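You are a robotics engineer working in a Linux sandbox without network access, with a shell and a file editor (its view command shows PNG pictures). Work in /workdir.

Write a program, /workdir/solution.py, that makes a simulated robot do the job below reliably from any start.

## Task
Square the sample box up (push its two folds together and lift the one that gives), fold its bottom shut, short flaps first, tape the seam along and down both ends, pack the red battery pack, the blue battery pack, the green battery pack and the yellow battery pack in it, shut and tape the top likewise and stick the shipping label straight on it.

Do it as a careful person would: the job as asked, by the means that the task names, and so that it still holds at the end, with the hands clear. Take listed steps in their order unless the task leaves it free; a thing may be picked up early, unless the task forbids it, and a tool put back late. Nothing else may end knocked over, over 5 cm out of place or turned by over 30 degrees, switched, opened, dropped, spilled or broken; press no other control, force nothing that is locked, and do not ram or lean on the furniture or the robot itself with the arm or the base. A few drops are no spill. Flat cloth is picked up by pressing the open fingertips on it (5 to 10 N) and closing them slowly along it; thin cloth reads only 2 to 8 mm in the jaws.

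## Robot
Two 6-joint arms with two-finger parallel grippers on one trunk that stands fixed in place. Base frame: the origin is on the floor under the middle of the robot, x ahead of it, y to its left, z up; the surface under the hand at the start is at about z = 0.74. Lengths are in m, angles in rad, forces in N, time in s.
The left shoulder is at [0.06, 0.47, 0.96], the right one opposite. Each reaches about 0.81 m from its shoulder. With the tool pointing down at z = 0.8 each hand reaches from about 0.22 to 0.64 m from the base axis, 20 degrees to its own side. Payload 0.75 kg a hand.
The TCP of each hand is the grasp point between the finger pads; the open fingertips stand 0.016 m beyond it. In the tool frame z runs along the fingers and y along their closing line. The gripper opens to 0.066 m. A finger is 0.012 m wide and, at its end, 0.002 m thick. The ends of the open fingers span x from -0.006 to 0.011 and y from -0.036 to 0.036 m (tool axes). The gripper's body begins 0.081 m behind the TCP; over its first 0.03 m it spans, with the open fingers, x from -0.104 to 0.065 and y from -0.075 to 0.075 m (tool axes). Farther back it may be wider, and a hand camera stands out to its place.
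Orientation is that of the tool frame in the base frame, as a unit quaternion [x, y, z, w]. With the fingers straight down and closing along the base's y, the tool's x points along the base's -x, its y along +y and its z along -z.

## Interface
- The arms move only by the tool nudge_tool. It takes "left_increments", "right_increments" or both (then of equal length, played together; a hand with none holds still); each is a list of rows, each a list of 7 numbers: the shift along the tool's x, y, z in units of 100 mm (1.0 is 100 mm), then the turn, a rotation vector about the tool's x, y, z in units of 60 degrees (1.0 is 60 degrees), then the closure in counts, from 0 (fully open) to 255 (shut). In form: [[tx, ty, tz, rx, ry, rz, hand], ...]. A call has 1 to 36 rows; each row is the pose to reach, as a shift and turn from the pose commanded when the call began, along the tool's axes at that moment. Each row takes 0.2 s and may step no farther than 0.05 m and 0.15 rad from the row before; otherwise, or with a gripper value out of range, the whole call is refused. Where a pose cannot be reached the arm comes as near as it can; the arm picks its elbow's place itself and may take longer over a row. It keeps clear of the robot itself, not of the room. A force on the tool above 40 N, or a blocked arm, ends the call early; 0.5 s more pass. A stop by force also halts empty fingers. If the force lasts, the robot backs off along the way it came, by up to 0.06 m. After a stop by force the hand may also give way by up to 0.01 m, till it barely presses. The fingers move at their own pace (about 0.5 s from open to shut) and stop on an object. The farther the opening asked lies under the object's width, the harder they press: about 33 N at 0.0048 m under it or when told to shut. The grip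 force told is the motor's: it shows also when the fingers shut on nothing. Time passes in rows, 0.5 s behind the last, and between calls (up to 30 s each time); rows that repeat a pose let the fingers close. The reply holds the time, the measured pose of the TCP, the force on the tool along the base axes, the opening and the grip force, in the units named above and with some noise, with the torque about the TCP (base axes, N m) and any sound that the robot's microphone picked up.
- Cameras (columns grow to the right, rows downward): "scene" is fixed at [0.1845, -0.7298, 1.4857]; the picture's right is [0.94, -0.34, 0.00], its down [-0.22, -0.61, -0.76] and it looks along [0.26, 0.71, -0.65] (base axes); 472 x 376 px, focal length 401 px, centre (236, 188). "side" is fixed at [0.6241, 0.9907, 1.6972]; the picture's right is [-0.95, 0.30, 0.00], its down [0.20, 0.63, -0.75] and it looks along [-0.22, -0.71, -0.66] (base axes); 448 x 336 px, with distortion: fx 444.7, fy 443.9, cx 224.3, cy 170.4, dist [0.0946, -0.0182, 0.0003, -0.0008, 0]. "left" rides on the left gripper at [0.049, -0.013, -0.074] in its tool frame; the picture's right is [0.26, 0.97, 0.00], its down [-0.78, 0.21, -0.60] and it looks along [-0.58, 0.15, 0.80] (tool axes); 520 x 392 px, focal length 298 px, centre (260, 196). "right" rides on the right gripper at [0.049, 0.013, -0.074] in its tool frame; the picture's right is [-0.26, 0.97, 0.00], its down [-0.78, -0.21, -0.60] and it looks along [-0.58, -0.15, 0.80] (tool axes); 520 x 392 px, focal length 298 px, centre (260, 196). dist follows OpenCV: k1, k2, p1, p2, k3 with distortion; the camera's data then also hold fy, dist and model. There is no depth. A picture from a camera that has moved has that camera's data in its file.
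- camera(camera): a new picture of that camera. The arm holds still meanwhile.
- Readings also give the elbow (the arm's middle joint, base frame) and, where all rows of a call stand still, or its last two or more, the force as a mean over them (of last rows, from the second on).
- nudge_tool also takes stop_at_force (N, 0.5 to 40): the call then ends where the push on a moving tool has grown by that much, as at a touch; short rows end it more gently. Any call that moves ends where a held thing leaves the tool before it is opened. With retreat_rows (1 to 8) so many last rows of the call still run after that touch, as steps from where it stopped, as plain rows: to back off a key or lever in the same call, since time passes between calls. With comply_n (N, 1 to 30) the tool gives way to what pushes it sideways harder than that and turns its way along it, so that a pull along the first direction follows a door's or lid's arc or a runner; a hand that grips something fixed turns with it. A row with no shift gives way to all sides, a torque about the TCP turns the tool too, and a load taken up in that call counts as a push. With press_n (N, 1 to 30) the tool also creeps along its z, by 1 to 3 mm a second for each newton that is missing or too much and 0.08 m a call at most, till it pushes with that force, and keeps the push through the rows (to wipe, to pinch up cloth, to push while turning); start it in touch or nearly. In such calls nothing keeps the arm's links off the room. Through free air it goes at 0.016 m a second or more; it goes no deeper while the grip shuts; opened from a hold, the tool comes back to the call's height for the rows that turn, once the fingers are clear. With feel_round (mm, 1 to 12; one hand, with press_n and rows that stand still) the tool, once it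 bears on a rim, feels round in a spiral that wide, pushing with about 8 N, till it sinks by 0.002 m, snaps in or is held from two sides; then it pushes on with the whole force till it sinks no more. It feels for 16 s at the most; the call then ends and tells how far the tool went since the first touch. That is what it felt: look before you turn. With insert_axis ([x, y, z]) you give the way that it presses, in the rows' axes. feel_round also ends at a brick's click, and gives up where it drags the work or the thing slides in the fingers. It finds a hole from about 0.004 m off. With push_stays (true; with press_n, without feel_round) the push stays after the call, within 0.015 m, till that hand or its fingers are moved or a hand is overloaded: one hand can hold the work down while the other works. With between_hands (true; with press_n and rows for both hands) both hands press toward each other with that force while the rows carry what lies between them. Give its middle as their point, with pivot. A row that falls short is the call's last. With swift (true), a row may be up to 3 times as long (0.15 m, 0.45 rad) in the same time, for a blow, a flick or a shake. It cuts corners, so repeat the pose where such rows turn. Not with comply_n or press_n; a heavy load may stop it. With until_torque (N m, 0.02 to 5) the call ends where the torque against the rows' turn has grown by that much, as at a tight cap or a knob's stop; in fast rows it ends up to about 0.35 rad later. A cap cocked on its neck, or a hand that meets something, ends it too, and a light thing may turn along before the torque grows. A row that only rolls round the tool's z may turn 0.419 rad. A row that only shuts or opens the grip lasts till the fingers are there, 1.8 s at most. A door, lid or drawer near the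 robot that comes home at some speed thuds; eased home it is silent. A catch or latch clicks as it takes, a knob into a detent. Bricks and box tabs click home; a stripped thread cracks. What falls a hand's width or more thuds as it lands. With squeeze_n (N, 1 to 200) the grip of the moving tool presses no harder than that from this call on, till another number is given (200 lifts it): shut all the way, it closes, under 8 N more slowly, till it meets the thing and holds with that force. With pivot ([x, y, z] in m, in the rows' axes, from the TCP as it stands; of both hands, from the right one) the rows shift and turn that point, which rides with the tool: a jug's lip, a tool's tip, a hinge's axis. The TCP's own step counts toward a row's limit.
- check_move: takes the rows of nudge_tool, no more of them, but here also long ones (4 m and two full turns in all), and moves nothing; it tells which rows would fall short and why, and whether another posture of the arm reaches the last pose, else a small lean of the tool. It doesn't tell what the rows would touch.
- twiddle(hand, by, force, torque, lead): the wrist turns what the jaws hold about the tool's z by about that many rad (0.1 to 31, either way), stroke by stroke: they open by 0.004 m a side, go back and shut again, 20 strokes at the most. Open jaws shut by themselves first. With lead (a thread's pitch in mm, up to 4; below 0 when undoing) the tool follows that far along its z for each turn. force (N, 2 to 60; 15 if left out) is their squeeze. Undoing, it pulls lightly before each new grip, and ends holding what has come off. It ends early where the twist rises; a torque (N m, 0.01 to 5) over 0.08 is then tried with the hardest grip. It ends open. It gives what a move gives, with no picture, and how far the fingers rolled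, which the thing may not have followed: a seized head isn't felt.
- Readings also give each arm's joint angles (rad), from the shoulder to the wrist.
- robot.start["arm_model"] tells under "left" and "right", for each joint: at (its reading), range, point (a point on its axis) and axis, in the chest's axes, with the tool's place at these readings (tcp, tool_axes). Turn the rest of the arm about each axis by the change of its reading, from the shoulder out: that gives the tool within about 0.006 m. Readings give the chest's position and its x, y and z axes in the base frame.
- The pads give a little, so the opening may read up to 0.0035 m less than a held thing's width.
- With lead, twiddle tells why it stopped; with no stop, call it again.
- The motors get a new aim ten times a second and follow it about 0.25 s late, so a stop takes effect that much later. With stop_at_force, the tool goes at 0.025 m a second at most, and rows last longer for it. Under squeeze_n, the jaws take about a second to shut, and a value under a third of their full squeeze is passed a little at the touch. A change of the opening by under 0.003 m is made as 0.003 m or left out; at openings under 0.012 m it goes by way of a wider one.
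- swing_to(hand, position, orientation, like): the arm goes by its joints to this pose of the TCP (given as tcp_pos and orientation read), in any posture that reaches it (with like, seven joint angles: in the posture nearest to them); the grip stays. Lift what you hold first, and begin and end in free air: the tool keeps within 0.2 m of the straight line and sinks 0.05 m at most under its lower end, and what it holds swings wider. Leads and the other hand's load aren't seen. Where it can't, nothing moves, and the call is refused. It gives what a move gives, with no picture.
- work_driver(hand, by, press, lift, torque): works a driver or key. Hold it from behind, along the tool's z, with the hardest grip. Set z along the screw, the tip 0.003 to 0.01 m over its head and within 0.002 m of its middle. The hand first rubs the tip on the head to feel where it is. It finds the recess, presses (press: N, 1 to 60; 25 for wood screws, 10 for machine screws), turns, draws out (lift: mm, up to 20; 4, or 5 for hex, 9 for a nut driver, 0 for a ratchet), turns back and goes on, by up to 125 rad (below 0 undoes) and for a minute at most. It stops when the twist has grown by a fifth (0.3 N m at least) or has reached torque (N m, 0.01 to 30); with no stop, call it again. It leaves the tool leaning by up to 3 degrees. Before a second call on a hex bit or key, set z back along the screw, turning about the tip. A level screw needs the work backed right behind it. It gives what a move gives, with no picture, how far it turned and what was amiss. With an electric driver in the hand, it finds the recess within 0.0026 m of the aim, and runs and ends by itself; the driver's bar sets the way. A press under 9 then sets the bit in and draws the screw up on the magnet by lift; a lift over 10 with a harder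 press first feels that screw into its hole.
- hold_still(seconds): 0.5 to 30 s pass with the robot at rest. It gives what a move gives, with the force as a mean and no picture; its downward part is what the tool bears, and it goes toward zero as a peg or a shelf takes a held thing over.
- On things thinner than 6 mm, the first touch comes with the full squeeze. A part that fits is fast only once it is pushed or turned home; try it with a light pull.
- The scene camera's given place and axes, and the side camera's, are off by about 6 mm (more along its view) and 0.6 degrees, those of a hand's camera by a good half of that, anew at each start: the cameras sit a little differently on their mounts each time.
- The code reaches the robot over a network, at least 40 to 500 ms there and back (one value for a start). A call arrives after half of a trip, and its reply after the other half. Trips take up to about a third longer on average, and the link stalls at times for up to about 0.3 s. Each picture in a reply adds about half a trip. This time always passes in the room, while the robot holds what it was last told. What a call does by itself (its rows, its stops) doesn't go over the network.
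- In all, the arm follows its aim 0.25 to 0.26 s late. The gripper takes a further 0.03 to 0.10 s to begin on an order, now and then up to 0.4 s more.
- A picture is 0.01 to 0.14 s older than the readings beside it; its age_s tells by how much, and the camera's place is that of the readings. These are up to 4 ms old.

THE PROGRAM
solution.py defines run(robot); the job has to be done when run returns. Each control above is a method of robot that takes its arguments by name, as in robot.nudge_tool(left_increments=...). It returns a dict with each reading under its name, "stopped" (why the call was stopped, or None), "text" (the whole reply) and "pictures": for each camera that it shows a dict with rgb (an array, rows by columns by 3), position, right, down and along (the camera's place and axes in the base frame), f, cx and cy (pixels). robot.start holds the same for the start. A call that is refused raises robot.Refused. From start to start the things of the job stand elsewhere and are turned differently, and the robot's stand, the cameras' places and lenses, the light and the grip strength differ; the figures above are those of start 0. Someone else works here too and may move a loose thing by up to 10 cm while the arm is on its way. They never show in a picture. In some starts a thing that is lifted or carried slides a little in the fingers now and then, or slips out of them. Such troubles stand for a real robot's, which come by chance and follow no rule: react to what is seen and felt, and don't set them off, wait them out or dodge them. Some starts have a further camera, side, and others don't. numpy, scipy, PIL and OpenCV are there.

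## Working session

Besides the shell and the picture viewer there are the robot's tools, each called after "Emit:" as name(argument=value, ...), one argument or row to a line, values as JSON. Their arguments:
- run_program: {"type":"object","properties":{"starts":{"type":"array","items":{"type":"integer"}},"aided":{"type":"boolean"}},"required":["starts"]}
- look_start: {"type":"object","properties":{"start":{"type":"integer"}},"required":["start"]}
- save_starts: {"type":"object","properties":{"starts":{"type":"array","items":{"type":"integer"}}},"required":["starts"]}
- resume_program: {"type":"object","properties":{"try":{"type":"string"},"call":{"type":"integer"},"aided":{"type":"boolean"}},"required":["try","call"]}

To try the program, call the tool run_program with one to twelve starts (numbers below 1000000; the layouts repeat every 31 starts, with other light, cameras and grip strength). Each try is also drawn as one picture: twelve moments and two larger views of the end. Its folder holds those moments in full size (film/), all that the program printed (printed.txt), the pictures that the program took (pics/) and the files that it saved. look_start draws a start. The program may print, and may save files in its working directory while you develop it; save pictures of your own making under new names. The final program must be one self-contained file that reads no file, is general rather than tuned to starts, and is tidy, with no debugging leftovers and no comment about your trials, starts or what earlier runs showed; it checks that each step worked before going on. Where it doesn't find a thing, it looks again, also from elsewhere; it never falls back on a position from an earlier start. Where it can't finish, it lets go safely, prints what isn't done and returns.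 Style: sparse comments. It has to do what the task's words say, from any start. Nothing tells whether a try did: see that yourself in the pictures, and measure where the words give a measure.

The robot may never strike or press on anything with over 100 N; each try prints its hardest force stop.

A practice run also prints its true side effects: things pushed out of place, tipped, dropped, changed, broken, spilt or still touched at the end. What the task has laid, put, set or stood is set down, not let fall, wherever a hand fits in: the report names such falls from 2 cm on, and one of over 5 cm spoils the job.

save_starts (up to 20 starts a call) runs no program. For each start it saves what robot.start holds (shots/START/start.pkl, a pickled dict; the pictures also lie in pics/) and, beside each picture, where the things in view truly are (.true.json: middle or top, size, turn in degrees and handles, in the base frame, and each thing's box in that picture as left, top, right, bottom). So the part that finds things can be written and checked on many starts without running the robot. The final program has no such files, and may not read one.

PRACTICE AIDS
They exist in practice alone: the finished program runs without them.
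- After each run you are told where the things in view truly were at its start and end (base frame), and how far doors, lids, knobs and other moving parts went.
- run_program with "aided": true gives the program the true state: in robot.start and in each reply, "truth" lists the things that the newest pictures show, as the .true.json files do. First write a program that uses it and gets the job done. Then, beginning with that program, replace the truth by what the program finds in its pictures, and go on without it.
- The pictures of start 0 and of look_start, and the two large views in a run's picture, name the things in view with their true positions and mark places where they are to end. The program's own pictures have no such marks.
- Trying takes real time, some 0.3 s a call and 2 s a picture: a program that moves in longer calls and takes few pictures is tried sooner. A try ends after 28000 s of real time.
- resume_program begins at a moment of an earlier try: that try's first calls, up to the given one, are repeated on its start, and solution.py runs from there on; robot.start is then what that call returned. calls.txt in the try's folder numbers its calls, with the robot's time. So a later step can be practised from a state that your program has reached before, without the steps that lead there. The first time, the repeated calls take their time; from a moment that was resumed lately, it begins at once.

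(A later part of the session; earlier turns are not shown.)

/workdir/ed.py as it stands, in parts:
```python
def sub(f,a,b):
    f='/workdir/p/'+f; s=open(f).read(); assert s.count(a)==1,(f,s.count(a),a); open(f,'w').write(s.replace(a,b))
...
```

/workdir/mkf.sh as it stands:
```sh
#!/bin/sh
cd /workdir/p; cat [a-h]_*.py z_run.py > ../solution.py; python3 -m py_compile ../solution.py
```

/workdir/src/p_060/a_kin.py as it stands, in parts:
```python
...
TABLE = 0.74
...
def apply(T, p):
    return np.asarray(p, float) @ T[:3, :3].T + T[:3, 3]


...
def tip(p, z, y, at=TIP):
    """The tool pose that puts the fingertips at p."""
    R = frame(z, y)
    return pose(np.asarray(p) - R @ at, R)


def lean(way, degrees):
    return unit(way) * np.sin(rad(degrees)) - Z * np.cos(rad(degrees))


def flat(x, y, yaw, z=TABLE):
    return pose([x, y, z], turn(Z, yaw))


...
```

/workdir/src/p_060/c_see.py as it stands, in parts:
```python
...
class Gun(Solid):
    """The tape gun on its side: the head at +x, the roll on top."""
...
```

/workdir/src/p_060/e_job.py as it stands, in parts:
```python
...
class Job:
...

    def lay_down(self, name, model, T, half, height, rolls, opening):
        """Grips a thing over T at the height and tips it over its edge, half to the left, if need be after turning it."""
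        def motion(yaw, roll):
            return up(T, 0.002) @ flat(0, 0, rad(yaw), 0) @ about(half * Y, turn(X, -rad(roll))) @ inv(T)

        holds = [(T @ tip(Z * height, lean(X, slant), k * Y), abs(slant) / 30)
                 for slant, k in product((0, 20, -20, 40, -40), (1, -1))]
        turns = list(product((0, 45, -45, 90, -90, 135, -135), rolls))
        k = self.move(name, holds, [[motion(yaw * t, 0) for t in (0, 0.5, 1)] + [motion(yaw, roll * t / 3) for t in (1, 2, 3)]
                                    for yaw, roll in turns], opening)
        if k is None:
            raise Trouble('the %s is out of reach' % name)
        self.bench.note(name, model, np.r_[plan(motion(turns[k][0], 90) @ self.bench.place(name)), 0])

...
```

```bash
cd /workdir; sed -n 800,1174p p/e_job.py; cat p/z_run.py; cat exp.py
```

```text
        def off(h, y, z):
            return shift(press(h, first)[0], SIDE[h] * self.rim()[2] * y + Z * z)

        self.both({h: [[off(h, 0.05, 0.04), press(h, first)[0], press(h, 90)[0]]] for h in HANDS}, (SHUT, SHUT))
        self.expect(long=50, short=90)
        rig.follow({h: [off(h, 0.04, 0), shift(press(h, first)[0], -0.008 * press(h, first, 1)[1])] for h in HANDS})
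        rig.settle(*HANDS, near=0.002)
        rig.follow({h: [press(h, angle) for angle in np.linspace(first, 80, 13)] + [press(h, 90), press(h, 90, 11)]
                    for h in HANDS}, step=0.008, rest=1)
        rig.follow({h: [press(h, angle)[0] for angle in (85, 65, 45)] + [shift(press(h, 45)[0], Z * 0.06 + k * Y * 0.1)]
                    for h, k in SIDE.items()}, step=0.012)
        self.find_box()
        if self.flaps()[:2].min() < 38:
            raise Trouble('a long flap stands up again')

    def spread_long_flaps(self):
        rig = self.rig

        def press(h, angle):
            T, way = self.on_long_flap(h, angle, False, np.interp(angle, [-60, 0], [35, 20]))
            return T, way * 4 * np.clip(-angle / 50, 0, 1)

        def inside(h, z):
            return shift(press(h, 0)[0], Z * z - SIDE[h] * self.rim()[2] * 0.012)

        self.both({h: [[inside(h, 0.05), inside(h, 0), press(h, -85)[0]]] for h in HANDS}, (SHUT, SHUT))
        self.expect(long=-40)
        rig.settle(*HANDS, near=0.002)
        rig.follow({h: [inside(h, 0)] + [press(h, angle) for angle in np.linspace(0, -85, 9)] for h in HANDS},
                   step=0.008, rest=1)
        rig.follow({h: [press(h, -60)[0], press(h, -38)[0], up(press(h, -25)[0], 0.07)] for h in HANDS}, step=0.012)
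        self.find_box()
        if self.flaps()[:2].max() > -25:
            raise Trouble('the long flaps are not spread')

    # ------------------------------------------------------------ tape

    def find_gun(self):
        """It is laid flat if need be. Its home goes along with it if someone else has moved it."""
        before = self.at('gun')
        for count in range(10):
            x = self.bench.at['gun'][:4]
            guesses = [(Gun(), x)] + [(TiltedGun(), np.r_[x, 0, 0])] * self.gun_handled
            tilted = self.bench.find('gun', *guesses, hands=['right'] * (1 + (count > 0)))
            if self.gun_off(x[:3])[0] < 0.05:
                if not tilted:
                    break
                if count:
                    self.right_gun()
        else:
            raise Trouble('the tape gun does not lie flat')
        if not self.gun_handled:
            self.gun_home = (before if self.gun_home is None else self.gun_home) + self.at('gun') - before
        self.gun_handled = False

    def right_gun(self):
        """Off what it leans on, from its edge on to its plate, or from its hub on to its edge."""
        G, (_, _, yaw, _, roll, _) = self.bench.place('gun'), self.bench.at['gun']
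        if np.cos(roll) > 0.7:
            self.slide_gun(self.gun_home)
        elif np.cos(roll) > -0.7:
            x, y, z = apply(G, Gun.ROLL)
            self.lay_down('gun', Gun(), flat(x, y, yaw + np.pi * (roll < 0)), 0.026, z - TABLE + 0.026, (55, 38), OPEN)
        else:
            x, y, z = apply(G, Gun.HANDLE[0][:3, 3] + 0.025 * X)
            self.lay_down('gun', Gun(), flat(x, y, yaw + np.pi), 0.08, z - TABLE - 0.017, (85, 72), 50)

    def gun_off(self, x):
        return gap(flat(*x), flat(*self.at('gun')))

    @staticmethod
    def gun_way(x, H):
        """Tool poses that lift the gun from x and roll it upright, low over the table."""
        G, aside = flat(*x), Y * np.clip(-0.42 - x[1], 0, 0.15)
        return [shift(G @ about(HeldGun.PINCH, turn(X, share * np.pi / 2)), Z * z + aside * share) @ inv(H)
                for z, share in ((0, 0), (0.02, 0), (0.035, 0.15), (0.05, 0.3), (0.08, 0.65), (0.11, 1))]

    def handy(self, x, limit):
        """The nearest place, turned from x by up to the limit, from which the wrist can roll the gun upright."""
        arm = self.rig.arm['right']
        for angle in rad(np.arange(0, limit + 1, 3)):
            turned = plan(flat(*x) @ about(HeldGun.PINCH, turn(Z, angle)))
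            way = self.gun_way(turned, HeldGun.GRIPPED)
            for q in arm.postures(way[0]):
                Q = arm.track(q, way)
                if Q is not None and q[3] > 0 and q[4] > 0.2 and arm.margin(Q) > 0.15:
                    return turned, q
        return None, None

    def slide_gun(self, goal):
        """By its handle, the way that keeps clearest of other things. If that is too far off, it is dragged nearer."""
        if goal is None:
            raise Trouble('the tape gun is out of reach')
        bench, G, here = self.bench, self.bench.place('gun'), self.at('gun')
        change = np.r_[(goal - here)[:2], wrap(goal[2] - here[2])]
        ways = [[here + change * share, here + change] for share in product((0.5, 0.1, 0.9), repeat=3)]
        holds = [(G @ tip(HeldGun.PINCH + [along, 0, 0.005], lean(X, tilt), k * Y), abs(tilt) / 20 - 20 * along)
                 for along, tilt, k in product((-0.015, -0.05), (0, 12, 25, 40, -12), (1, -1)) if tilt >= 0 or along < -0.03]

        def crowding(way):
            points = swept(dots((0.15, 0.05), 0.03), [here, *way])
            return np.maximum(0, 0.015 - np.minimum(bench.room(points, ['gun']), bench.bareness(points))).sum()

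        self.gun_handled = True
        x = self.slide('gun', holds, min(ways, key=crowding) if np.abs(change).max() > 0.15 else ways[0], 50)
        if x is not None:
            bench.note('gun', Gun(), np.r_[x, 0])
        else:
            nearer = here + 0.12 * unit([0.4 - here[0], -0.38 - here[1], 0])
            self.drag('gun', [nearer], apply(G, Gun.ROLL + 0.026 * Z), (-30, 30, -60, 60, 90))

    def take_gun(self):
        rig, h = self.rig, 'right'
        for _ in range(6):
            self.find_gun()
            x, q = self.handy(self.at('gun'), 9)
            if q is None or self.gun_off(self.gun_home)[0] > 0.05:
                self.slide_gun(self.handy(self.gun_home, 60)[0])
                continue
            way = self.gun_way(x, HeldGun.GRIPPED)
            over, near = (shift(way[0], Z * z - 0.03 * way[0][:3, 2]) for z in (0.085, 0.04))
            if self.approach('gun', (h, [over, near]), rig.arm[h].nearest(rig.arm[h].postures(over), q)):
                break
        else:
            raise Trouble('the tape gun is not where it was seen')
        rig.jaws(h, 50)
        rig.follow({h: way[0]}, step=0.008)
        rig.settle(h)
        self.gun_handled, self.holding[h] = True, self.return_gun
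        self.bench.note('gun', self.bench.model['gun'], np.r_[x, 0])
        rig.jaws(h, SHUT)
        self.hold_gun(HeldGun.GRIPPED)
        rig.blocks['gun'] = []
        rig.follow({h: way[1:]}, step=0.01)
        self.gun_rest = rig.goal[h]

    def hold_gun(self, H):
        arm = self.rig.arm['right']
        if not 0.016 < self.rig.width['right'] < 0.028:
            raise Trouble('the tape gun is not in the fingers')
        self.gun = H
        arm.carry(np.c_[apply(H, Gun.BALLS[:, :3]), Gun.BALLS[:, 3]], 4.0, apply(H, [0.02, 0, 0.025]))
        arm.point = apply(H, Gun.ROLLER)

    def measure_gun(self):
        view = self.rig.shoot('right')[0]
        view.place = self.rig.arm['right'].eye
        model = HeldGun(self.gun)
        x, share = snap([view], model, np.zeros(6), model.spread, (25, 15, 8, 5, 3))
        self.hold_gun(model.place(x))

    def return_gun(self):
        rig, h = self.rig, 'right'
        arm, way = rig.arm[h], self.gun_way(self.at('gun'), self.gun)
        if rig.width[h] > 0.012:
            if gap(rig.aim(h), way[-1])[0] > 0.2:
                rig.go(h, arm.nearest(arm.postures(way[-1]), self.gun_rest), step=0.025)
            rig.follow({h: way[-2:0:-1]}, step=0.01)
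            rig.settle(h)
            rig.follow({h: way[0]}, step=0.004, rest=1)
        else:
            self.bench.note('gun', self.bench.model['gun'], np.r_[apply(rig.now(h), self.gun[:3, 3])[:2], self.at('gun')[2], 0])
        self.holding.pop(h, None)
        arm.carry()
        arm.point = TIP
        rig.jaws(h, 50)
        rig.follow({h: shift(rig.aim(h), 0.085 * Z - 0.03 * rig.aim(h)[:3, 2])})
        self.bench.note('gun', self.bench.model['gun'], self.bench.at['gun'])

    def stow_gun(self):
        for _ in range(4):
            self.find_gun()
            if (self.gun_off(self.gun_home) < [0.03, rad(20)]).all():
                return
            self.slide_gun(self.gun_home)
        raise Trouble('the tape gun is not back in its place')

    def sealed(self):
        _, a, b = self.rim()
        return self.taped('left', -a, lean(a, 38)) and self.taped('right', a, lean(b - 0.6 * a, 58))

    def shut_box(self):
        return StiffCarton('upright', np.degrees(self.bench.model['box'].other_end)), np.r_[self.bench.at['box'][:5], [np.pi / 2] * 4]

    def tape(self):
        """The box has no berth any more once a strip lies on it."""
        if self.berth is not None and (gap(flat(*self.at('box')), flat(*self.berth)) > [0.022, 0.09]).any():
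            self.slide_box(self.berth)
        if self.berth is not None or not self.sealed():
            self.lay_strip()
            self.find_box()
            if not self.sealed():
                raise Trouble('the tape does not hold the seam and both ends')
        self.bench.note('box', *self.shut_box())

    def lay_strip(self):
        """Up the far end, along the seam while the left hand holds the flaps, and down the near end."""
        rig, h, radius, force = self.rig, 'right', 0.012, 6
        top, a, b = self.rim()
        top, W = top + Z * Carton.BOARD / 2, HALF_LENGTH + radius

        def roll(d, z, pitch, along=0.0, down=0.0):
            R = turn(b, rad(pitch)) @ np.column_stack([a, Z, -b])
            return pose(top + a * d + Z * z - R @ Gun.ROLLER, R) @ inv(self.gun), a * along - Z * down

        def run(*stations, step=0.004, rest=0, pressing=None):
            rig.follow({h: [roll(*station) for station in stations]}, step=step, swing=0.06, rest=rest)
            if pressing is None:
                rig.settle(h, tries=2, near=0.0015)
            else:
                rig.steer(h, pressing)

        def astride(z):
            return tip(top - a * 0.015 + Z * z, lean(a, 40), b, [-0.003, 0, 0.016])

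        def beside(k, y, z):
            return tip(top + b * y + Z * z, lean(-b, 40), k * a)

        rig.park('left')
        self.take_gun()
        start = shift(roll(0.13, 0.06, 60)[0], -b * 0.15)
        postures = [q for q in rig.arm[h].postures(start) if q[4] > 0]
        if not postures:
            raise Trouble('the seam is out of reach')
        rig.go(h, postures[0], step=0.025)
        self.measure_gun()
        for checked in (False, True):
            rig.enter('left', [[astride(0.07), astride(0)]], OPEN, skip=['box'])
            if checked or self.confirm_box(['left']):
                break
        rig.settle('left', near=0.002)
        self.expected = [self.shut_box()]
        rig.follow({'left': [astride(0.045), (astride(0.015), -6 * Z)]}, step=0.008)
        rig.steer('left', Z)
        rig.follow({'left': [(astride(0), -10 * Z), (astride(0), -15 * Z)]}, step=0.006)
        run((0.14, 0.055, 68), (W + 0.01, 0.025, 74), step=0.02)
        run((W + 0.008, -0.01, 78), (W + 0.007, -0.036, 82), step=0.008)
        run((W, -0.036, 82), (W, -0.036, 82, -force), rest=2, pressing=a)
        for z, pitch in ((-0.022, 81), (-0.008, 78)):
            run((W, z, pitch, -force, -1), step=0.003, pressing=a)
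        run((W, -0.006, 78), (W, radius + 0.002, 75))
        run((W - 0.017, radius + 0.003, 75))
        run((W - 0.017, radius, 75), (W - 0.017, radius, 75, 0, force), rest=1, pressing=Z)
        self.berth = None
        for d in (0.085, 0.055):
            run((d, radius, 75, -1, force), step=0.005, pressing=Z)
        rig.follow({'left': [astride(0.005), shift(astride(0.04), -a * 0.02)]}, step=0.01)
        k, q, _ = rig.choose('left', [[beside(k, 0.09, 0.04), beside(k, 0.056, 0)] for k in (1, -1)], skip=['box', h])
        k = (1, -1)[k]
        rig.sweep('left', q, grip=OPEN)
        rig.follow({'left': beside(k, 0.056, 0.02)})
        rig.settle('left', tries=1, near=0.002)
        rig.follow({'left': [beside(k, 0.056, 0.002), (beside(k, 0.056, 0.002), -12 * Z)]}, step=0.006)
        for d, pitch in ((0.02, 70), (-0.02, 63), (-0.055, 55), (-0.085, 45), (-0.108, 35)):
            run((d, radius, pitch, -1, force), step=0.006, pressing=Z)
        run((-0.11, radius, 35), (-W - 0.003, radius, 35), (-W - 0.003, -0.008, 35))
        run((-W, -0.008, 35), (-W, -0.008, 35, force), rest=1, pressing=a)
        for z in (-0.026, -0.045):
            run((-W, z, 35, force, 1), pressing=a)
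        rig.follow({h: [roll(-W, -0.045, 35), roll(-W - 0.008, -0.041, 35), roll(-W - 0.012, 0.085, 35)]}, step=0.01)
        rig.follow({'left': [beside(k, 0.056, 0.01), beside(k, 0.17, 0.1)]})
        self.return_gun()

    def taped(self, h, end, way):
        """Whether the strip, deeper in colour than the card, lies down this end and, clear of glare, on the seam beyond."""
        top, _, b = self.rim()
        corner = top + end * HALF_LENGTH + Z * Carton.BOARD / 2
        view = self.rig.look(h, corner, way, 0.24)
        tone = np.log(cv2.GaussianBlur(view.rgb, (0, 0), 1) + np.float32(6))

        def depth(line, *offsets):
            points = np.vstack([line + b * y for y in offsets])
            values = sample(tone[..., 0] - tone[..., 2], view.project(points))[view.shows(points)]
            return np.median(values) if len(values) > 4 else np.nan

        def covered(along, near, far):
            line = corner - np.outer(np.linspace(near, far, 9), along)
            card = depth(line, -0.06, -0.045, 0.045, 0.06)
            return [not depth(line, y, y * 1.6) < card + 0.15 for y in (-0.007, 0.007)]

        return all(covered(end, 0.1, 0.16) + covered(end, 0.16, 0.21)) and any(covered(Z, 0.014, 0.028))

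    # ------------------------------------------------------------ label

    def label_paths(self):
        """Ways to draw the label off its feeder, more steeply if the box is near, and to lay it on the box."""
        L, options = self.bench.place('label'), []
        middle = flat(*self.at('box'), self.rim()[0][2] + Carton.BOARD / 2) @ pose(0.02 * X)
        for h, k, pitch, yaw in product(HANDS, (1, -1), (65, 55, 45, 35), (0, 12, 24)):
            way = turn(Z, rad(-SIDE[h] * yaw)) @ X
            top = middle @ pose(np.clip(0.015 * SIDE[h] - middle[1, 3], -0.03, 0.03) * Y)

            def held(d, z, pitch):
                return tip([d, 0, z], lean(way, pitch), k * Z)

            A = L @ held(-0.048, 0, pitch)
            draw = [up(shift(A, -0.045 * A[:3, 2]), 0.04), shift(A, -0.025 * A[:3, 2]), A]
            draw += [L @ held(-0.048 - d, z + t * (65 - pitch) / 1000, pitch + t * (63 - pitch))
                     for d, z, t in ((0.015, 0.01, 0.15), (0.04, 0.03, 0.5), (0.08, 0.05, 0.85), (0.12, 0.11, 1))]
            lay = [top @ held(d, z, 63)
                   for d, z in ((-0.031, 0.1), (-0.031, 0.065), (-0.039, 0.045), (-0.045, 0.02), (-0.048, 0.007))]
            away = [top @ held(*station) for station in ((-0.059, 0.008, 60), (-0.066, 0.018, 54), (-0.072, 0.06, 50))]
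            room = min((outside(block, apply(T, Arm.BODY[:, :3])) - Arm.BODY[:, 3]).min()
                       for T in draw for block in self.rig.blocks['box'])
            options.append((h, draw + lay + away, (65 - pitch) / 15 + yaw / 12 + 200 * max(0, 0.018 - room), top))
        return options

    def stick_label(self):
        rig, bench = self.rig, self.bench
        for _ in range(3):
            bench.find('label', hands=[self.nearer(bench.place('label')[:3, 3])])
            option, q = self.easiest(self.label_paths(), ['label'])
            if not option:
                raise Trouble('the label is out of reach')
            if self.approach('label', option, q):
                break
        else:
            raise Trouble('the label is not where it was seen')
        h, path, _, goal = option
        other, draw, lay, away = OTHER[h], path[:8], path[8:12], path[12:]
        rig.jaws(h, 155)
        rig.follow({h: draw[2]}, step=0.008)
        rig.settle(h)
        rig.jaws(h, SHUT)
        rig.follow({h: draw[3:]}, step=0.008)
        rig.settle(h)
        rig.follow({h: lay}, step=0.005)
        rig.settle(h, tries=1)

        def dab(k, slant, d, y, z):
            return goal @ tip([d, y, z], lean(SIDE[h] * Y, slant), k * X)

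        ways = list(product((1, -1), (15, 30, 45)))
        places = (-0.025, 0), (-0.046, 0), (-0.046, 0.025), (-0.046, -0.025), (0.045, -0.025), (0.045, 0.025)
        way = ways[rig.enter(other, [[dab(*way, 0.035, 0, 0.06)] + [dab(*way, *p, 0) for p in places] for way in ways],
                             SHUT, [slant / 30 for _, slant in ways], ['box', h])]

        def press(d, y):
            rig.follow({other: [dab(*way, d, y, 0.012), dab(*way, d, y, 0), (dab(*way, d, y, 0), -7 * Z)]}, step=0.008, rest=1)

        def lift(d, y):
            rig.follow({other: [dab(*way, d, y, 0), dab(*way, d, y, 0.012)]})

        press(0.04, 0)
        lift(0.04, 0)
        press(0.004, 0)
        rig.jaws(h, 215)
        rig.follow({h: away}, step=0.005)
        lift(0.004, 0)
        rig.follow({other: dab(*way, 0.035, 0, 0.02)})
        rig.park(h)
        for d, y in places:
            press(d, y)
            lift(d, y)
        rig.follow({other: dab(*way, 0.035, 0, 0.07)})
        rig.park(other)
        rig.blocks['feeder'] = rig.blocks['label']
        bench.find('label', (Label(goal[2, 3] - TABLE), np.r_[plan(goal), 0]), hands=[h])
        if abs(wrap(self.at('label')[2] - plan(goal)[2], np.pi)) > rad(10):
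            print('the label is not straight')

    def steps(self):
        def closing(end):
            return [('fold the short %s flaps' % end, self.fold_short_flaps),
                    *[('turn the box for taping', self.slide_box, TAPE_STATION)] * (end == 'bottom'),
                    ('fold the long %s flaps' % end, self.fold_long_flaps), ('tape the ' + end, self.tape),
                    ('put the tape gun back', self.stow_gun)]

        return [('find the things', self.bench.survey), ('clear the place for the box', self.tidy, self.in_the_way),
                ('bring the box to its place', self.bring_box), ('fetch the far packs', self.tidy, self.far_off),
                ('square the box up', self.square), ('stand the box bottom up', self.stand_up), *closing('bottom'),
                ('turn the box over', self.turn_over), ('place the box for packing', lambda: self.slide_box(self.station())),
                ('spread the top flaps', self.spread_long_flaps),
                *[('pack the %s battery pack' % name, self.pack, name) for name in PACKS], *closing('top'),
                ('stick the label on', self.stick_label)]


def run(robot):
    job = Job(robot)
    steps, undone = job.steps(), []
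    for k, (text, action, *args) in enumerate(steps):
        try:
            job.attempt(action, *args)
        except Trouble:
            undone.append(text)
            if action != job.stow_gun:
                undone += [step[0] for step in steps[k + 1:]]
                break
    job.recover()
    print('not done: ' + '; '.join(undone) if undone else 'done')
def truth_gun(job,spy,tag):
    n0=spy.n
    for c in CFG['cams']:
        if c in('side','scene'): cv2.imwrite('d%s_%s.png'%(tag,c),spy.camera(camera=c)['pictures'][c]['rgb'][...,::-1])
    T=[t for t in spy.truth if t['n']>n0 and t['name']=='red tape gun'][-1:]
    print('DROP',tag,[{k:v for k,v in t.items() if k not in('name','n','size')} for t in T])
def drop_test(job,spy,todo):
    rig=job.rig; h='right'; arm=rig.arm[h]
    for i,(kind,f) in enumerate(todo):
        rig.park('left'); job.take_gun(); top,a,b=job.rim()
        def roll(d,z,pitch):
            R=turn(b,rad(pitch))@np.column_stack([a,Z,-b]); return pose(top+a*d+Z*z-R@Gun.ROLLER,R)@inv(job.gun)
        goal=[q for q in arm.postures(shift(roll(0.13,0.06,60),-b*0.15)) if q[4]>0][0]
        if kind=='back':
            rig.go(h,goal,step=0.04); rig.follow({h:[roll(0.13,0.1,60),roll(0,0.1,55),roll(-0.138,0.1,35),roll(-0.138,0.085,35)]},step=0.03)
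            goal=arm.nearest(arm.postures(job.gun_way(job.at('gun'),job.gun)[-1]),job.gun_rest)
        way=np.array([rig.goal[h]]+list(rig.route(h,goal))); s=np.r_[0,np.cumsum(np.linalg.norm(np.diff(way,axis=0),axis=1))]; s/=s[-1]
        rig.sweep(h,*way[1:][s[1:]<f],np.array([np.interp(f,s,c) for c in way.T]),step=0.04)
        G=rig.now(h)@job.gun; print('from',kind,f,G[:3,3].round(2),'head',G[:3,0].round(1),'side',G[:3,2].round(1))
        rig.jaws(h,OPEN); rig.wait(1); rig.jaws(h,SHUT); job.recover(); truth_gun(job,spy,'%d'%i)
        job.find_box(); job.stow_gun()
    raise SystemExit
def lost(job,spy,x):
    job.gun_home=job.at('gun').copy(); job.gun_handled=True; job.bench.note('gun',Gun(),x)
    for h in HANDS: job.rig.park(h)
    job.stow_gun(); truth_gun(job,spy,'s')
```

```bash
cd /workdir; grep -n "class Gun" -A62 p/c_see.py | cut -c1-170; ls runs/060_start17 | head -30; tail -20 runs/060_start17/out.txt | cut -c1-250
```

```text
361:class Gun(Solid):
362-    """The tape gun on its side: the head at +x, the roll on top."""
363-    ROLL, ROLLER = np.array([0.037, 0.0095, 0.029]), np.array([0.1425, -0.0505, 0.029])
364-    HANDLE = pose([-0.0893, -0.017, 0.029]), (0.0642, 0.0095, 0.0175)
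365-    CIRCLES = (0.054, 0.053), (0.054, 0.005), (0.037, 0.055)
366-    BALLS = np.array([[*ROLL, 0.058], [0.12, -0.03, 0.029, 0.04], [-0.09, -0.017, 0.029, 0.022],
367-                      [-0.135, -0.017, 0.029, 0.022]])
368-    shade, height, radius, twist, stray = 'red', 0.05, 0.17, np.pi, 0.3
369-
370-    def shape(self, p):
371-        handle = (np.abs(p - self.HANDLE[0][:2, 3]) < self.HANDLE[1][:2]).all(-1)
372-        return handle | (np.linalg.norm(p - self.ROLL[:2], axis=-1) < 0.037)
373-
374-    def place(self, x):
375-        return flat(*x[:3], TABLE + x[3])
376-
377-    def blocks(self, x):
378-        return [(self.place(x) @ self.HANDLE[0], self.HANDLE[1])]
379-
380-    def bulk(self, x):
381-        return self.blocks(x) + [(self.place(x) @ pose([0.07, 0, 0.029]), (0.09, 0.066, 0.029))]
382-
383-    def outline(self, x):
384-        a = np.arange(60) * np.pi / 30
385-        out = np.c_[np.cos(a), np.sin(a), 0 * a]
386-        rings = [np.stack([np.r_[self.ROLL[:2], z] + r * out, np.cross(Z, out), out * (r > 0.05) - Z * (r < 0.05),
387-                           0 * out + Z * np.sign(z - 0.029)]) for r, z in self.CIRCLES]
388-        return np.concatenate([super().outline(x), self.placed(self.place(x), np.concatenate(rings, 1))], 1)
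389-
390-    def visible(self, x, points, view):
391-        core = [(self.place(x) @ pose(self.ROLL, turn(Z, a)), (0.0375, 0.0375, 0.024)) for a in (0, 0.52, 1.05)]
392-        return super().visible(x, points, view) & ~hidden(points, view.place[:3, 3], core)
393-
394-    def likeness(self, views, x):
395-        shown = max(view.shows(self.lines(x)[0]).mean() for view in views)
396-        return max(0.5, super().likeness(views, x)) * min(1.0, shown / 0.6)
397-
398-
399-class TiltedGun(Gun):
400-    """The gun in any other pose than flat on its plate. Further parameters: its roll and its pitch."""
401-    POSES = rad([[11, 0], [-11, 0], [0, 11], [0, -11], [90, -7], [-90, -21], [180, 0]])
402-    PLATE = np.array([[-39, 26, 1], [68, 23, 1], [146, -48, 1], [140, -58, 1], [-39, -31, 1], [-39, 26, 1]]) / 1000
403-    FEET = np.array([[x + r * np.cos(a), y + r * np.sin(a), 0.029 + k * z] for a in np.arange(24) * np.pi / 12 for k in (1, -1)
404-                     for x, y, z, r in ((0.037, 0.0095, 0.026, 0.054), (0.1425, -0.0505, 0.026, 0.012),
405-                                        (-0.144, -0.017, 0.0175, 0.0095))])
406-    spread = np.array([0.01, 0.01, 0.1, 0.004, 0.1, 0.1])
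407-    height = 0.04
408-
409-    def shape(self, p):
410-        return (np.abs(p - self.HANDLE[0][0, 3] * X[:2]) < [0.0642, 0.014]).all(-1)
411-
412-    def place(self, x):
413-        T = pose([0, 0, 0], turn(Y, x[5]) @ turn(X, x[4])) @ pose(-0.029 * Z)
414-        return super().place(x) @ up(T, -apply(T, self.FEET)[:, 2].min())
415-
416-    def __init__(self):
417-        edges = [(strokes(list(zip(self.PLATE, self.PLATE[1:])), 0.007), Z, -Z)]
418-        for a in np.arange(12) * np.pi / 6:
419-            out, *faces = turn(Z, a + rad([0, -15, 15])) @ X
420-            edges.append((strokes([self.ROLLER + 0.0125 * out + np.outer([-0.024, 0.024], Z)], 0.003), *faces))
421-        self.head = np.concatenate([np.stack([p, way, 0 * p + a, 0 * p + b]) for (p, way), a, b in edges], 1)
422-
423-    def outline(self, x):
calls.txt
d0_scene.png
d0_side.png
ds_scene.png
ds_side.png
film
film.png
log.pkl
out.txt
pics
printed.txt
solution.py
resumed /workdir/runs/054_start17/ck09.pkl 664.2 664.2
  [309] gun k=1 looks=1 share 0.79 at 337.2 -377.2 116.6 -0.2 92.6 -5.9 | err -4.9 5.3 1.2 -20.2 0.0 0.0
  [315] gun k=1 looks=1 share 0.65 at 342.6 -383.1 116.7 -1.2 -89.7 -21.0 | err 0.5 -0.6 1.3 -21.2 0.0 0.0
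  [331] gun k=0 looks=1 share 0.87 at 448.6 -348.3 93.9 0.6 | err 0.7 -0.5 0.5 0.6
  [347] gun k=0 looks=1 share 0.91 at 516.4 -469.6 5.9 -0.2 | err 0.7 -0.2 0.5 -0.2
DROP s [{'centre': [0.515, -0.474, 0.769], 'yaw': 5.0, 'tilt': 0, 'foot_top_z': [0.74, 0.798], 'handles': [[0.424, -0.5, 0.769]]}]
  [353] gun k=0 looks=1 share 0.94 at 516.5 -469.7 5.9 -0.2 | err 0.8 -0.4 0.6 -0.2
  [358] near gun True share 0.86 moved -0.7 0.2 0.1 0.1
from out 0.5 [ 0.44 -0.28  0.98] head [-0.4  0.9  0. ] side [-0.7 -0.3  0.7]
DROP 0 [{'centre': [0.371, -0.481, 0.767], 'yaw': 141.0, 'tilt': 176, 'foot_top_z': [0.727, 0.808], 'handles': [[0.433, -0.554, 0.761]]}]
  [380] box k=0 looks=1 share 0.57 at 365.9 -42.9 -0.6 0.1 2.4 50.5 47.8 94.3 90.6 | err 0.0 -0.6 -0.1 -0.7 0.2 2.7 0.5 3.4 0.3
  [456] gun k=1 looks=3 share 0.73 at 372.2 -479.1 140.4 -3.2 177.0 -3.6 | err 0.4 -1.8 -1.0 -1.2 0.0 0.0
  [468] gun k=1 looks=2 share 0.65 at 372.5 -478.3 140.8 -1.2 178.8 -3.4 | err 0.7 -0.9 -0.6 0.8 0.0 0.0
   [472] ['<module>:1', 'drop_test:2469'] stopped in row 1 (right hand): the force on the tool passed its limit at 49 N (the readings are from after the stop); the commanded pose is now the measured one
FAILED Trouble('stopped in row 1 (right hand): the force on the tool passed its limit at 49 N (the readings are from after the stop); the commanded pose is now the measured one') [('<module>', 1), ('drop_test', 2469), ('stow_gun', 2075), ('find_gun',
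```

```bash
cd /workdir; grep -n "class TiltedGun" -A75 p/c_see.py | cut -c1-170; ls runs/060_start17/pics | tail -8
```

```text
399:class TiltedGun(Gun):
400-    """The gun in any other pose than flat on its plate. Further parameters: its roll and its pitch."""
401-    POSES = rad([[11, 0], [-11, 0], [0, 11], [0, -11], [90, -7], [-90, -21], [180, 0]])
402-    PLATE = np.array([[-39, 26, 1], [68, 23, 1], [146, -48, 1], [140, -58, 1], [-39, -31, 1], [-39, 26, 1]]) / 1000
403-    FEET = np.array([[x + r * np.cos(a), y + r * np.sin(a), 0.029 + k * z] for a in np.arange(24) * np.pi / 12 for k in (1, -1)
404-                     for x, y, z, r in ((0.037, 0.0095, 0.026, 0.054), (0.1425, -0.0505, 0.026, 0.012),
405-                                        (-0.144, -0.017, 0.0175, 0.0095))])
406-    spread = np.array([0.01, 0.01, 0.1, 0.004, 0.1, 0.1])
407-    height = 0.04
408-
409-    def shape(self, p):
410-        return (np.abs(p - self.HANDLE[0][0, 3] * X[:2]) < [0.0642, 0.014]).all(-1)
411-
412-    def place(self, x):
413-        T = pose([0, 0, 0], turn(Y, x[5]) @ turn(X, x[4])) @ pose(-0.029 * Z)
414-        return super().place(x) @ up(T, -apply(T, self.FEET)[:, 2].min())
415-
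416-    def __init__(self):
417-        edges = [(strokes(list(zip(self.PLATE, self.PLATE[1:])), 0.007), Z, -Z)]
418-        for a in np.arange(12) * np.pi / 6:
419-            out, *faces = turn(Z, a + rad([0, -15, 15])) @ X
420-            edges.append((strokes([self.ROLLER + 0.0125 * out + np.outer([-0.024, 0.024], Z)], 0.003), *faces))
421-        self.head = np.concatenate([np.stack([p, way, 0 * p + a, 0 * p + b]) for (p, way), a, b in edges], 1)
422-
423-    def outline(self, x):
424-        return np.concatenate([super().outline(x), self.placed(self.place(x), self.head)], 1)
425-
426-    def visible(self, x, points, view):
427-        plate = self.place(x) @ pose([0.015, -0.004, 0.001]), (0.052, 0.026, 0.001)
428-        return super().visible(x, points, view) & ~hidden(points, view.place[:3, 3], [plate])
429-
430-    def likeness(self, views, x):
431-        """The red hub tells the sides apart."""
432-        T = self.place(x)
433-        hub = apply(T, self.ROLL + 0.026 * Z + dots((0.02, 0.02), 0.01))
434-        red = shaded([v for v in views if unit(v.place[:3, 3] - hub[0]) @ T[:3, 2] > 0.2], 'red', hub)
435-        tilted = np.interp(np.hypot(*x[4:]), rad([3, 5, 45]), [0, 0.85, 1])
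436-        return super().likeness(views, x) * tilted * min(1.0, (red.sum() + 2) / (len(red) + 2) / 0.7)
437-
438-    def fit(self, views, x, span):
439-        return max((self.refine(views, guess) for guess in self.guesses(views, x, span)), key=lambda fit: fit[1])
440-
441-    def guesses(self, views, x, span):
442-        """The red handle alone tells neither at which end the head is nor how the gun lies."""
443-        if span < 0.02:
444-            return [np.r_[x[:4], tilt] for tilt in self.POSES]
445-        handles = [flat(*spot[:3]) @ pose(self.HANDLE[0][0, 3] * X, turn(Z, a))
446-                   for spot, a in product(spots(views, self, x, span), (0, np.pi))]
447-        found = [search(views, self, np.r_[plan(H @ pose([0.087, 0.017 * np.cos(tilt[0]), 0])), 0, tilt], 0.024, 0.2)
448-                 for H, tilt in product(handles, self.POSES)]
449-        return [x for x, _ in sorted(found, key=lambda fit: -fit[1] * self.likeness(views, fit[0]))[:3]]
450-
451-
452-class HeldGun(Gun):
453-    """The gun as it may have shifted and turned in the fingers."""
454-    PINCH = np.array([-0.03, -0.017, 0.0065])
455-    GRIPPED = inv(tip(PINCH, lean(X, 44), -Y))
456-    spread = np.array([0.004, 0.0005, 0.003, 0.01, 0.06, 0.01])
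457-
458-    def __init__(self, expected):
459-        self.expected = expected
460-
461-    def place(self, x):
462-        return self.expected @ shift(about(self.PINCH + [-0.011, 0, 0.012], turn(x[3:], 1)), x[:3])
548_right.json
548_right.png
551_right.json
551_right.png
554_right.json
554_right.png
557_right.json
557_right.png
```

```bash
cd /workdir; cat > e.py <<'E'
from ed import *
sub('e_job.py',"def lay_down(self, name, model, T, half, height, rolls, opening):","def lay_down(self, name, model, T, half, height, rolls, opening, slants=(0, 20, -20, 40, -40)):")
sub('e_job.py',"""        holds = [(T @ tip(Z * height, lean(X, slant), k * Y), abs(slant) / 30)
                 for slant, k in product((0, 20, -20, 40, -40), (1, -1))]
""","""        holds = [(T @ tip(Z * height, lean(X, slant), k * Y), abs(slant) / 30) for slant, k in product(slants, (1, -1))]
""")
sub('e_job.py',"""apply(G, Gun.HANDLE[0][:3, 3] + 0.025 * X)
            self.lay_down('gun', Gun(), flat(x, y, yaw + np.pi), 0.08, z - TABLE - 0.017, (85, 72), 50)""","""apply(G, Gun.HANDLE[0][:3, 3] + 0.012 * X)
            self.lay_down('gun', Gun(), flat(x, y, yaw + np.pi), 0.08, z - TABLE - 0.017, (85, 72), 50, (0, 15, -20, -40))""")
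E
python3 e.py; cat dryall.sh; (time sh dryall.sh) 2>&1 | tail -45 | cut -c1-200
```

```text
(timeout 560 python3 -u dry.py ${1:-0 1 2 3 4 5 6 7 8 9 10 11 12 13 14 15} > v/d1.txt 2>&1 & timeout 560 python3 -u dry.py ${2:-16 17 18 19 20 21 22 23 24 25 26 27 28 29 30} > v/d2.txt 2>&1; wait); cat v/d1.txt v/d2.txt | grep -v "packs \[\|s cpu" | cut -c1-200 | tr '\n' '~' | sed 's/~#### layout/ #/g' | tr '~' '\n' | head -60
#### layout 0 # 1 # 2 # 3 # 4 # 5 # 6 # 7
   tip upright 1 dy -0.03 # 8 # 9
   tip upright 1 dy -0.03 # 10
   tip upright 1 dy -0.06 # 11 # 12
   tip upright 1 dy -0.03 # 13
5 stand the box bottom up 1s [('tb:60 tip_box:669', 'l', 'platform -0.006'), ('tb:60 tip_box:671', 'l', 'platform -0.005')]  # 14 # 15
   tip upright 1 dy -0.06 # 16 # 17 # 18 # 19 # 20 # 21
5 stand the box bottom up 1s [('tb:60 tip_box:669', 'l', 'platform -0.006'), ('tb:60 tip_box:671', 'l', 'platform -0.005')]  # 22 # 23
   tip upright 1 dy -0.09 # 24 # 25 # 26
5 stand the box bottom up 1s [('tb:60 tip_box:669', 'l', 'platform -0.006'), ('tb:60 tip_box:671', 'l', 'platform -0.005')]  # 27 # 28 # 29 # 30

real	8m52.331s
user	16m50.469s
sys	0m5.193s
```

```bash
cd /workdir; cp -r p src/p_061; ./mkf.sh; python3 -c "import ast;ast.parse(open('solution.py').read())"; wc solution.py; head -20 solution.py; awk 'length>130' solution.py | wc -l
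```

```text
  2292  13963 112599 solution.py
"""Erects a flat sample box, tapes its bottom, packs four battery packs, tapes its top and labels it."""
from contextlib import suppress
from itertools import combinations, product

import cv2
import numpy as np
from scipy.optimize import least_squares
from scipy.spatial.distance import cdist
from scipy.spatial.transform import Rotation as Rot

HANDS = ('left', 'right')
SIDE = {'left': 1, 'right': -1}
OTHER = {'left': 'right', 'right': 'left'}
TABLE = 0.74
OPEN, SHUT = 0, 255
X, Y, Z = np.eye(3)
TIP = np.array([0.003, 0, 0.016])
rad = np.radians


2
```

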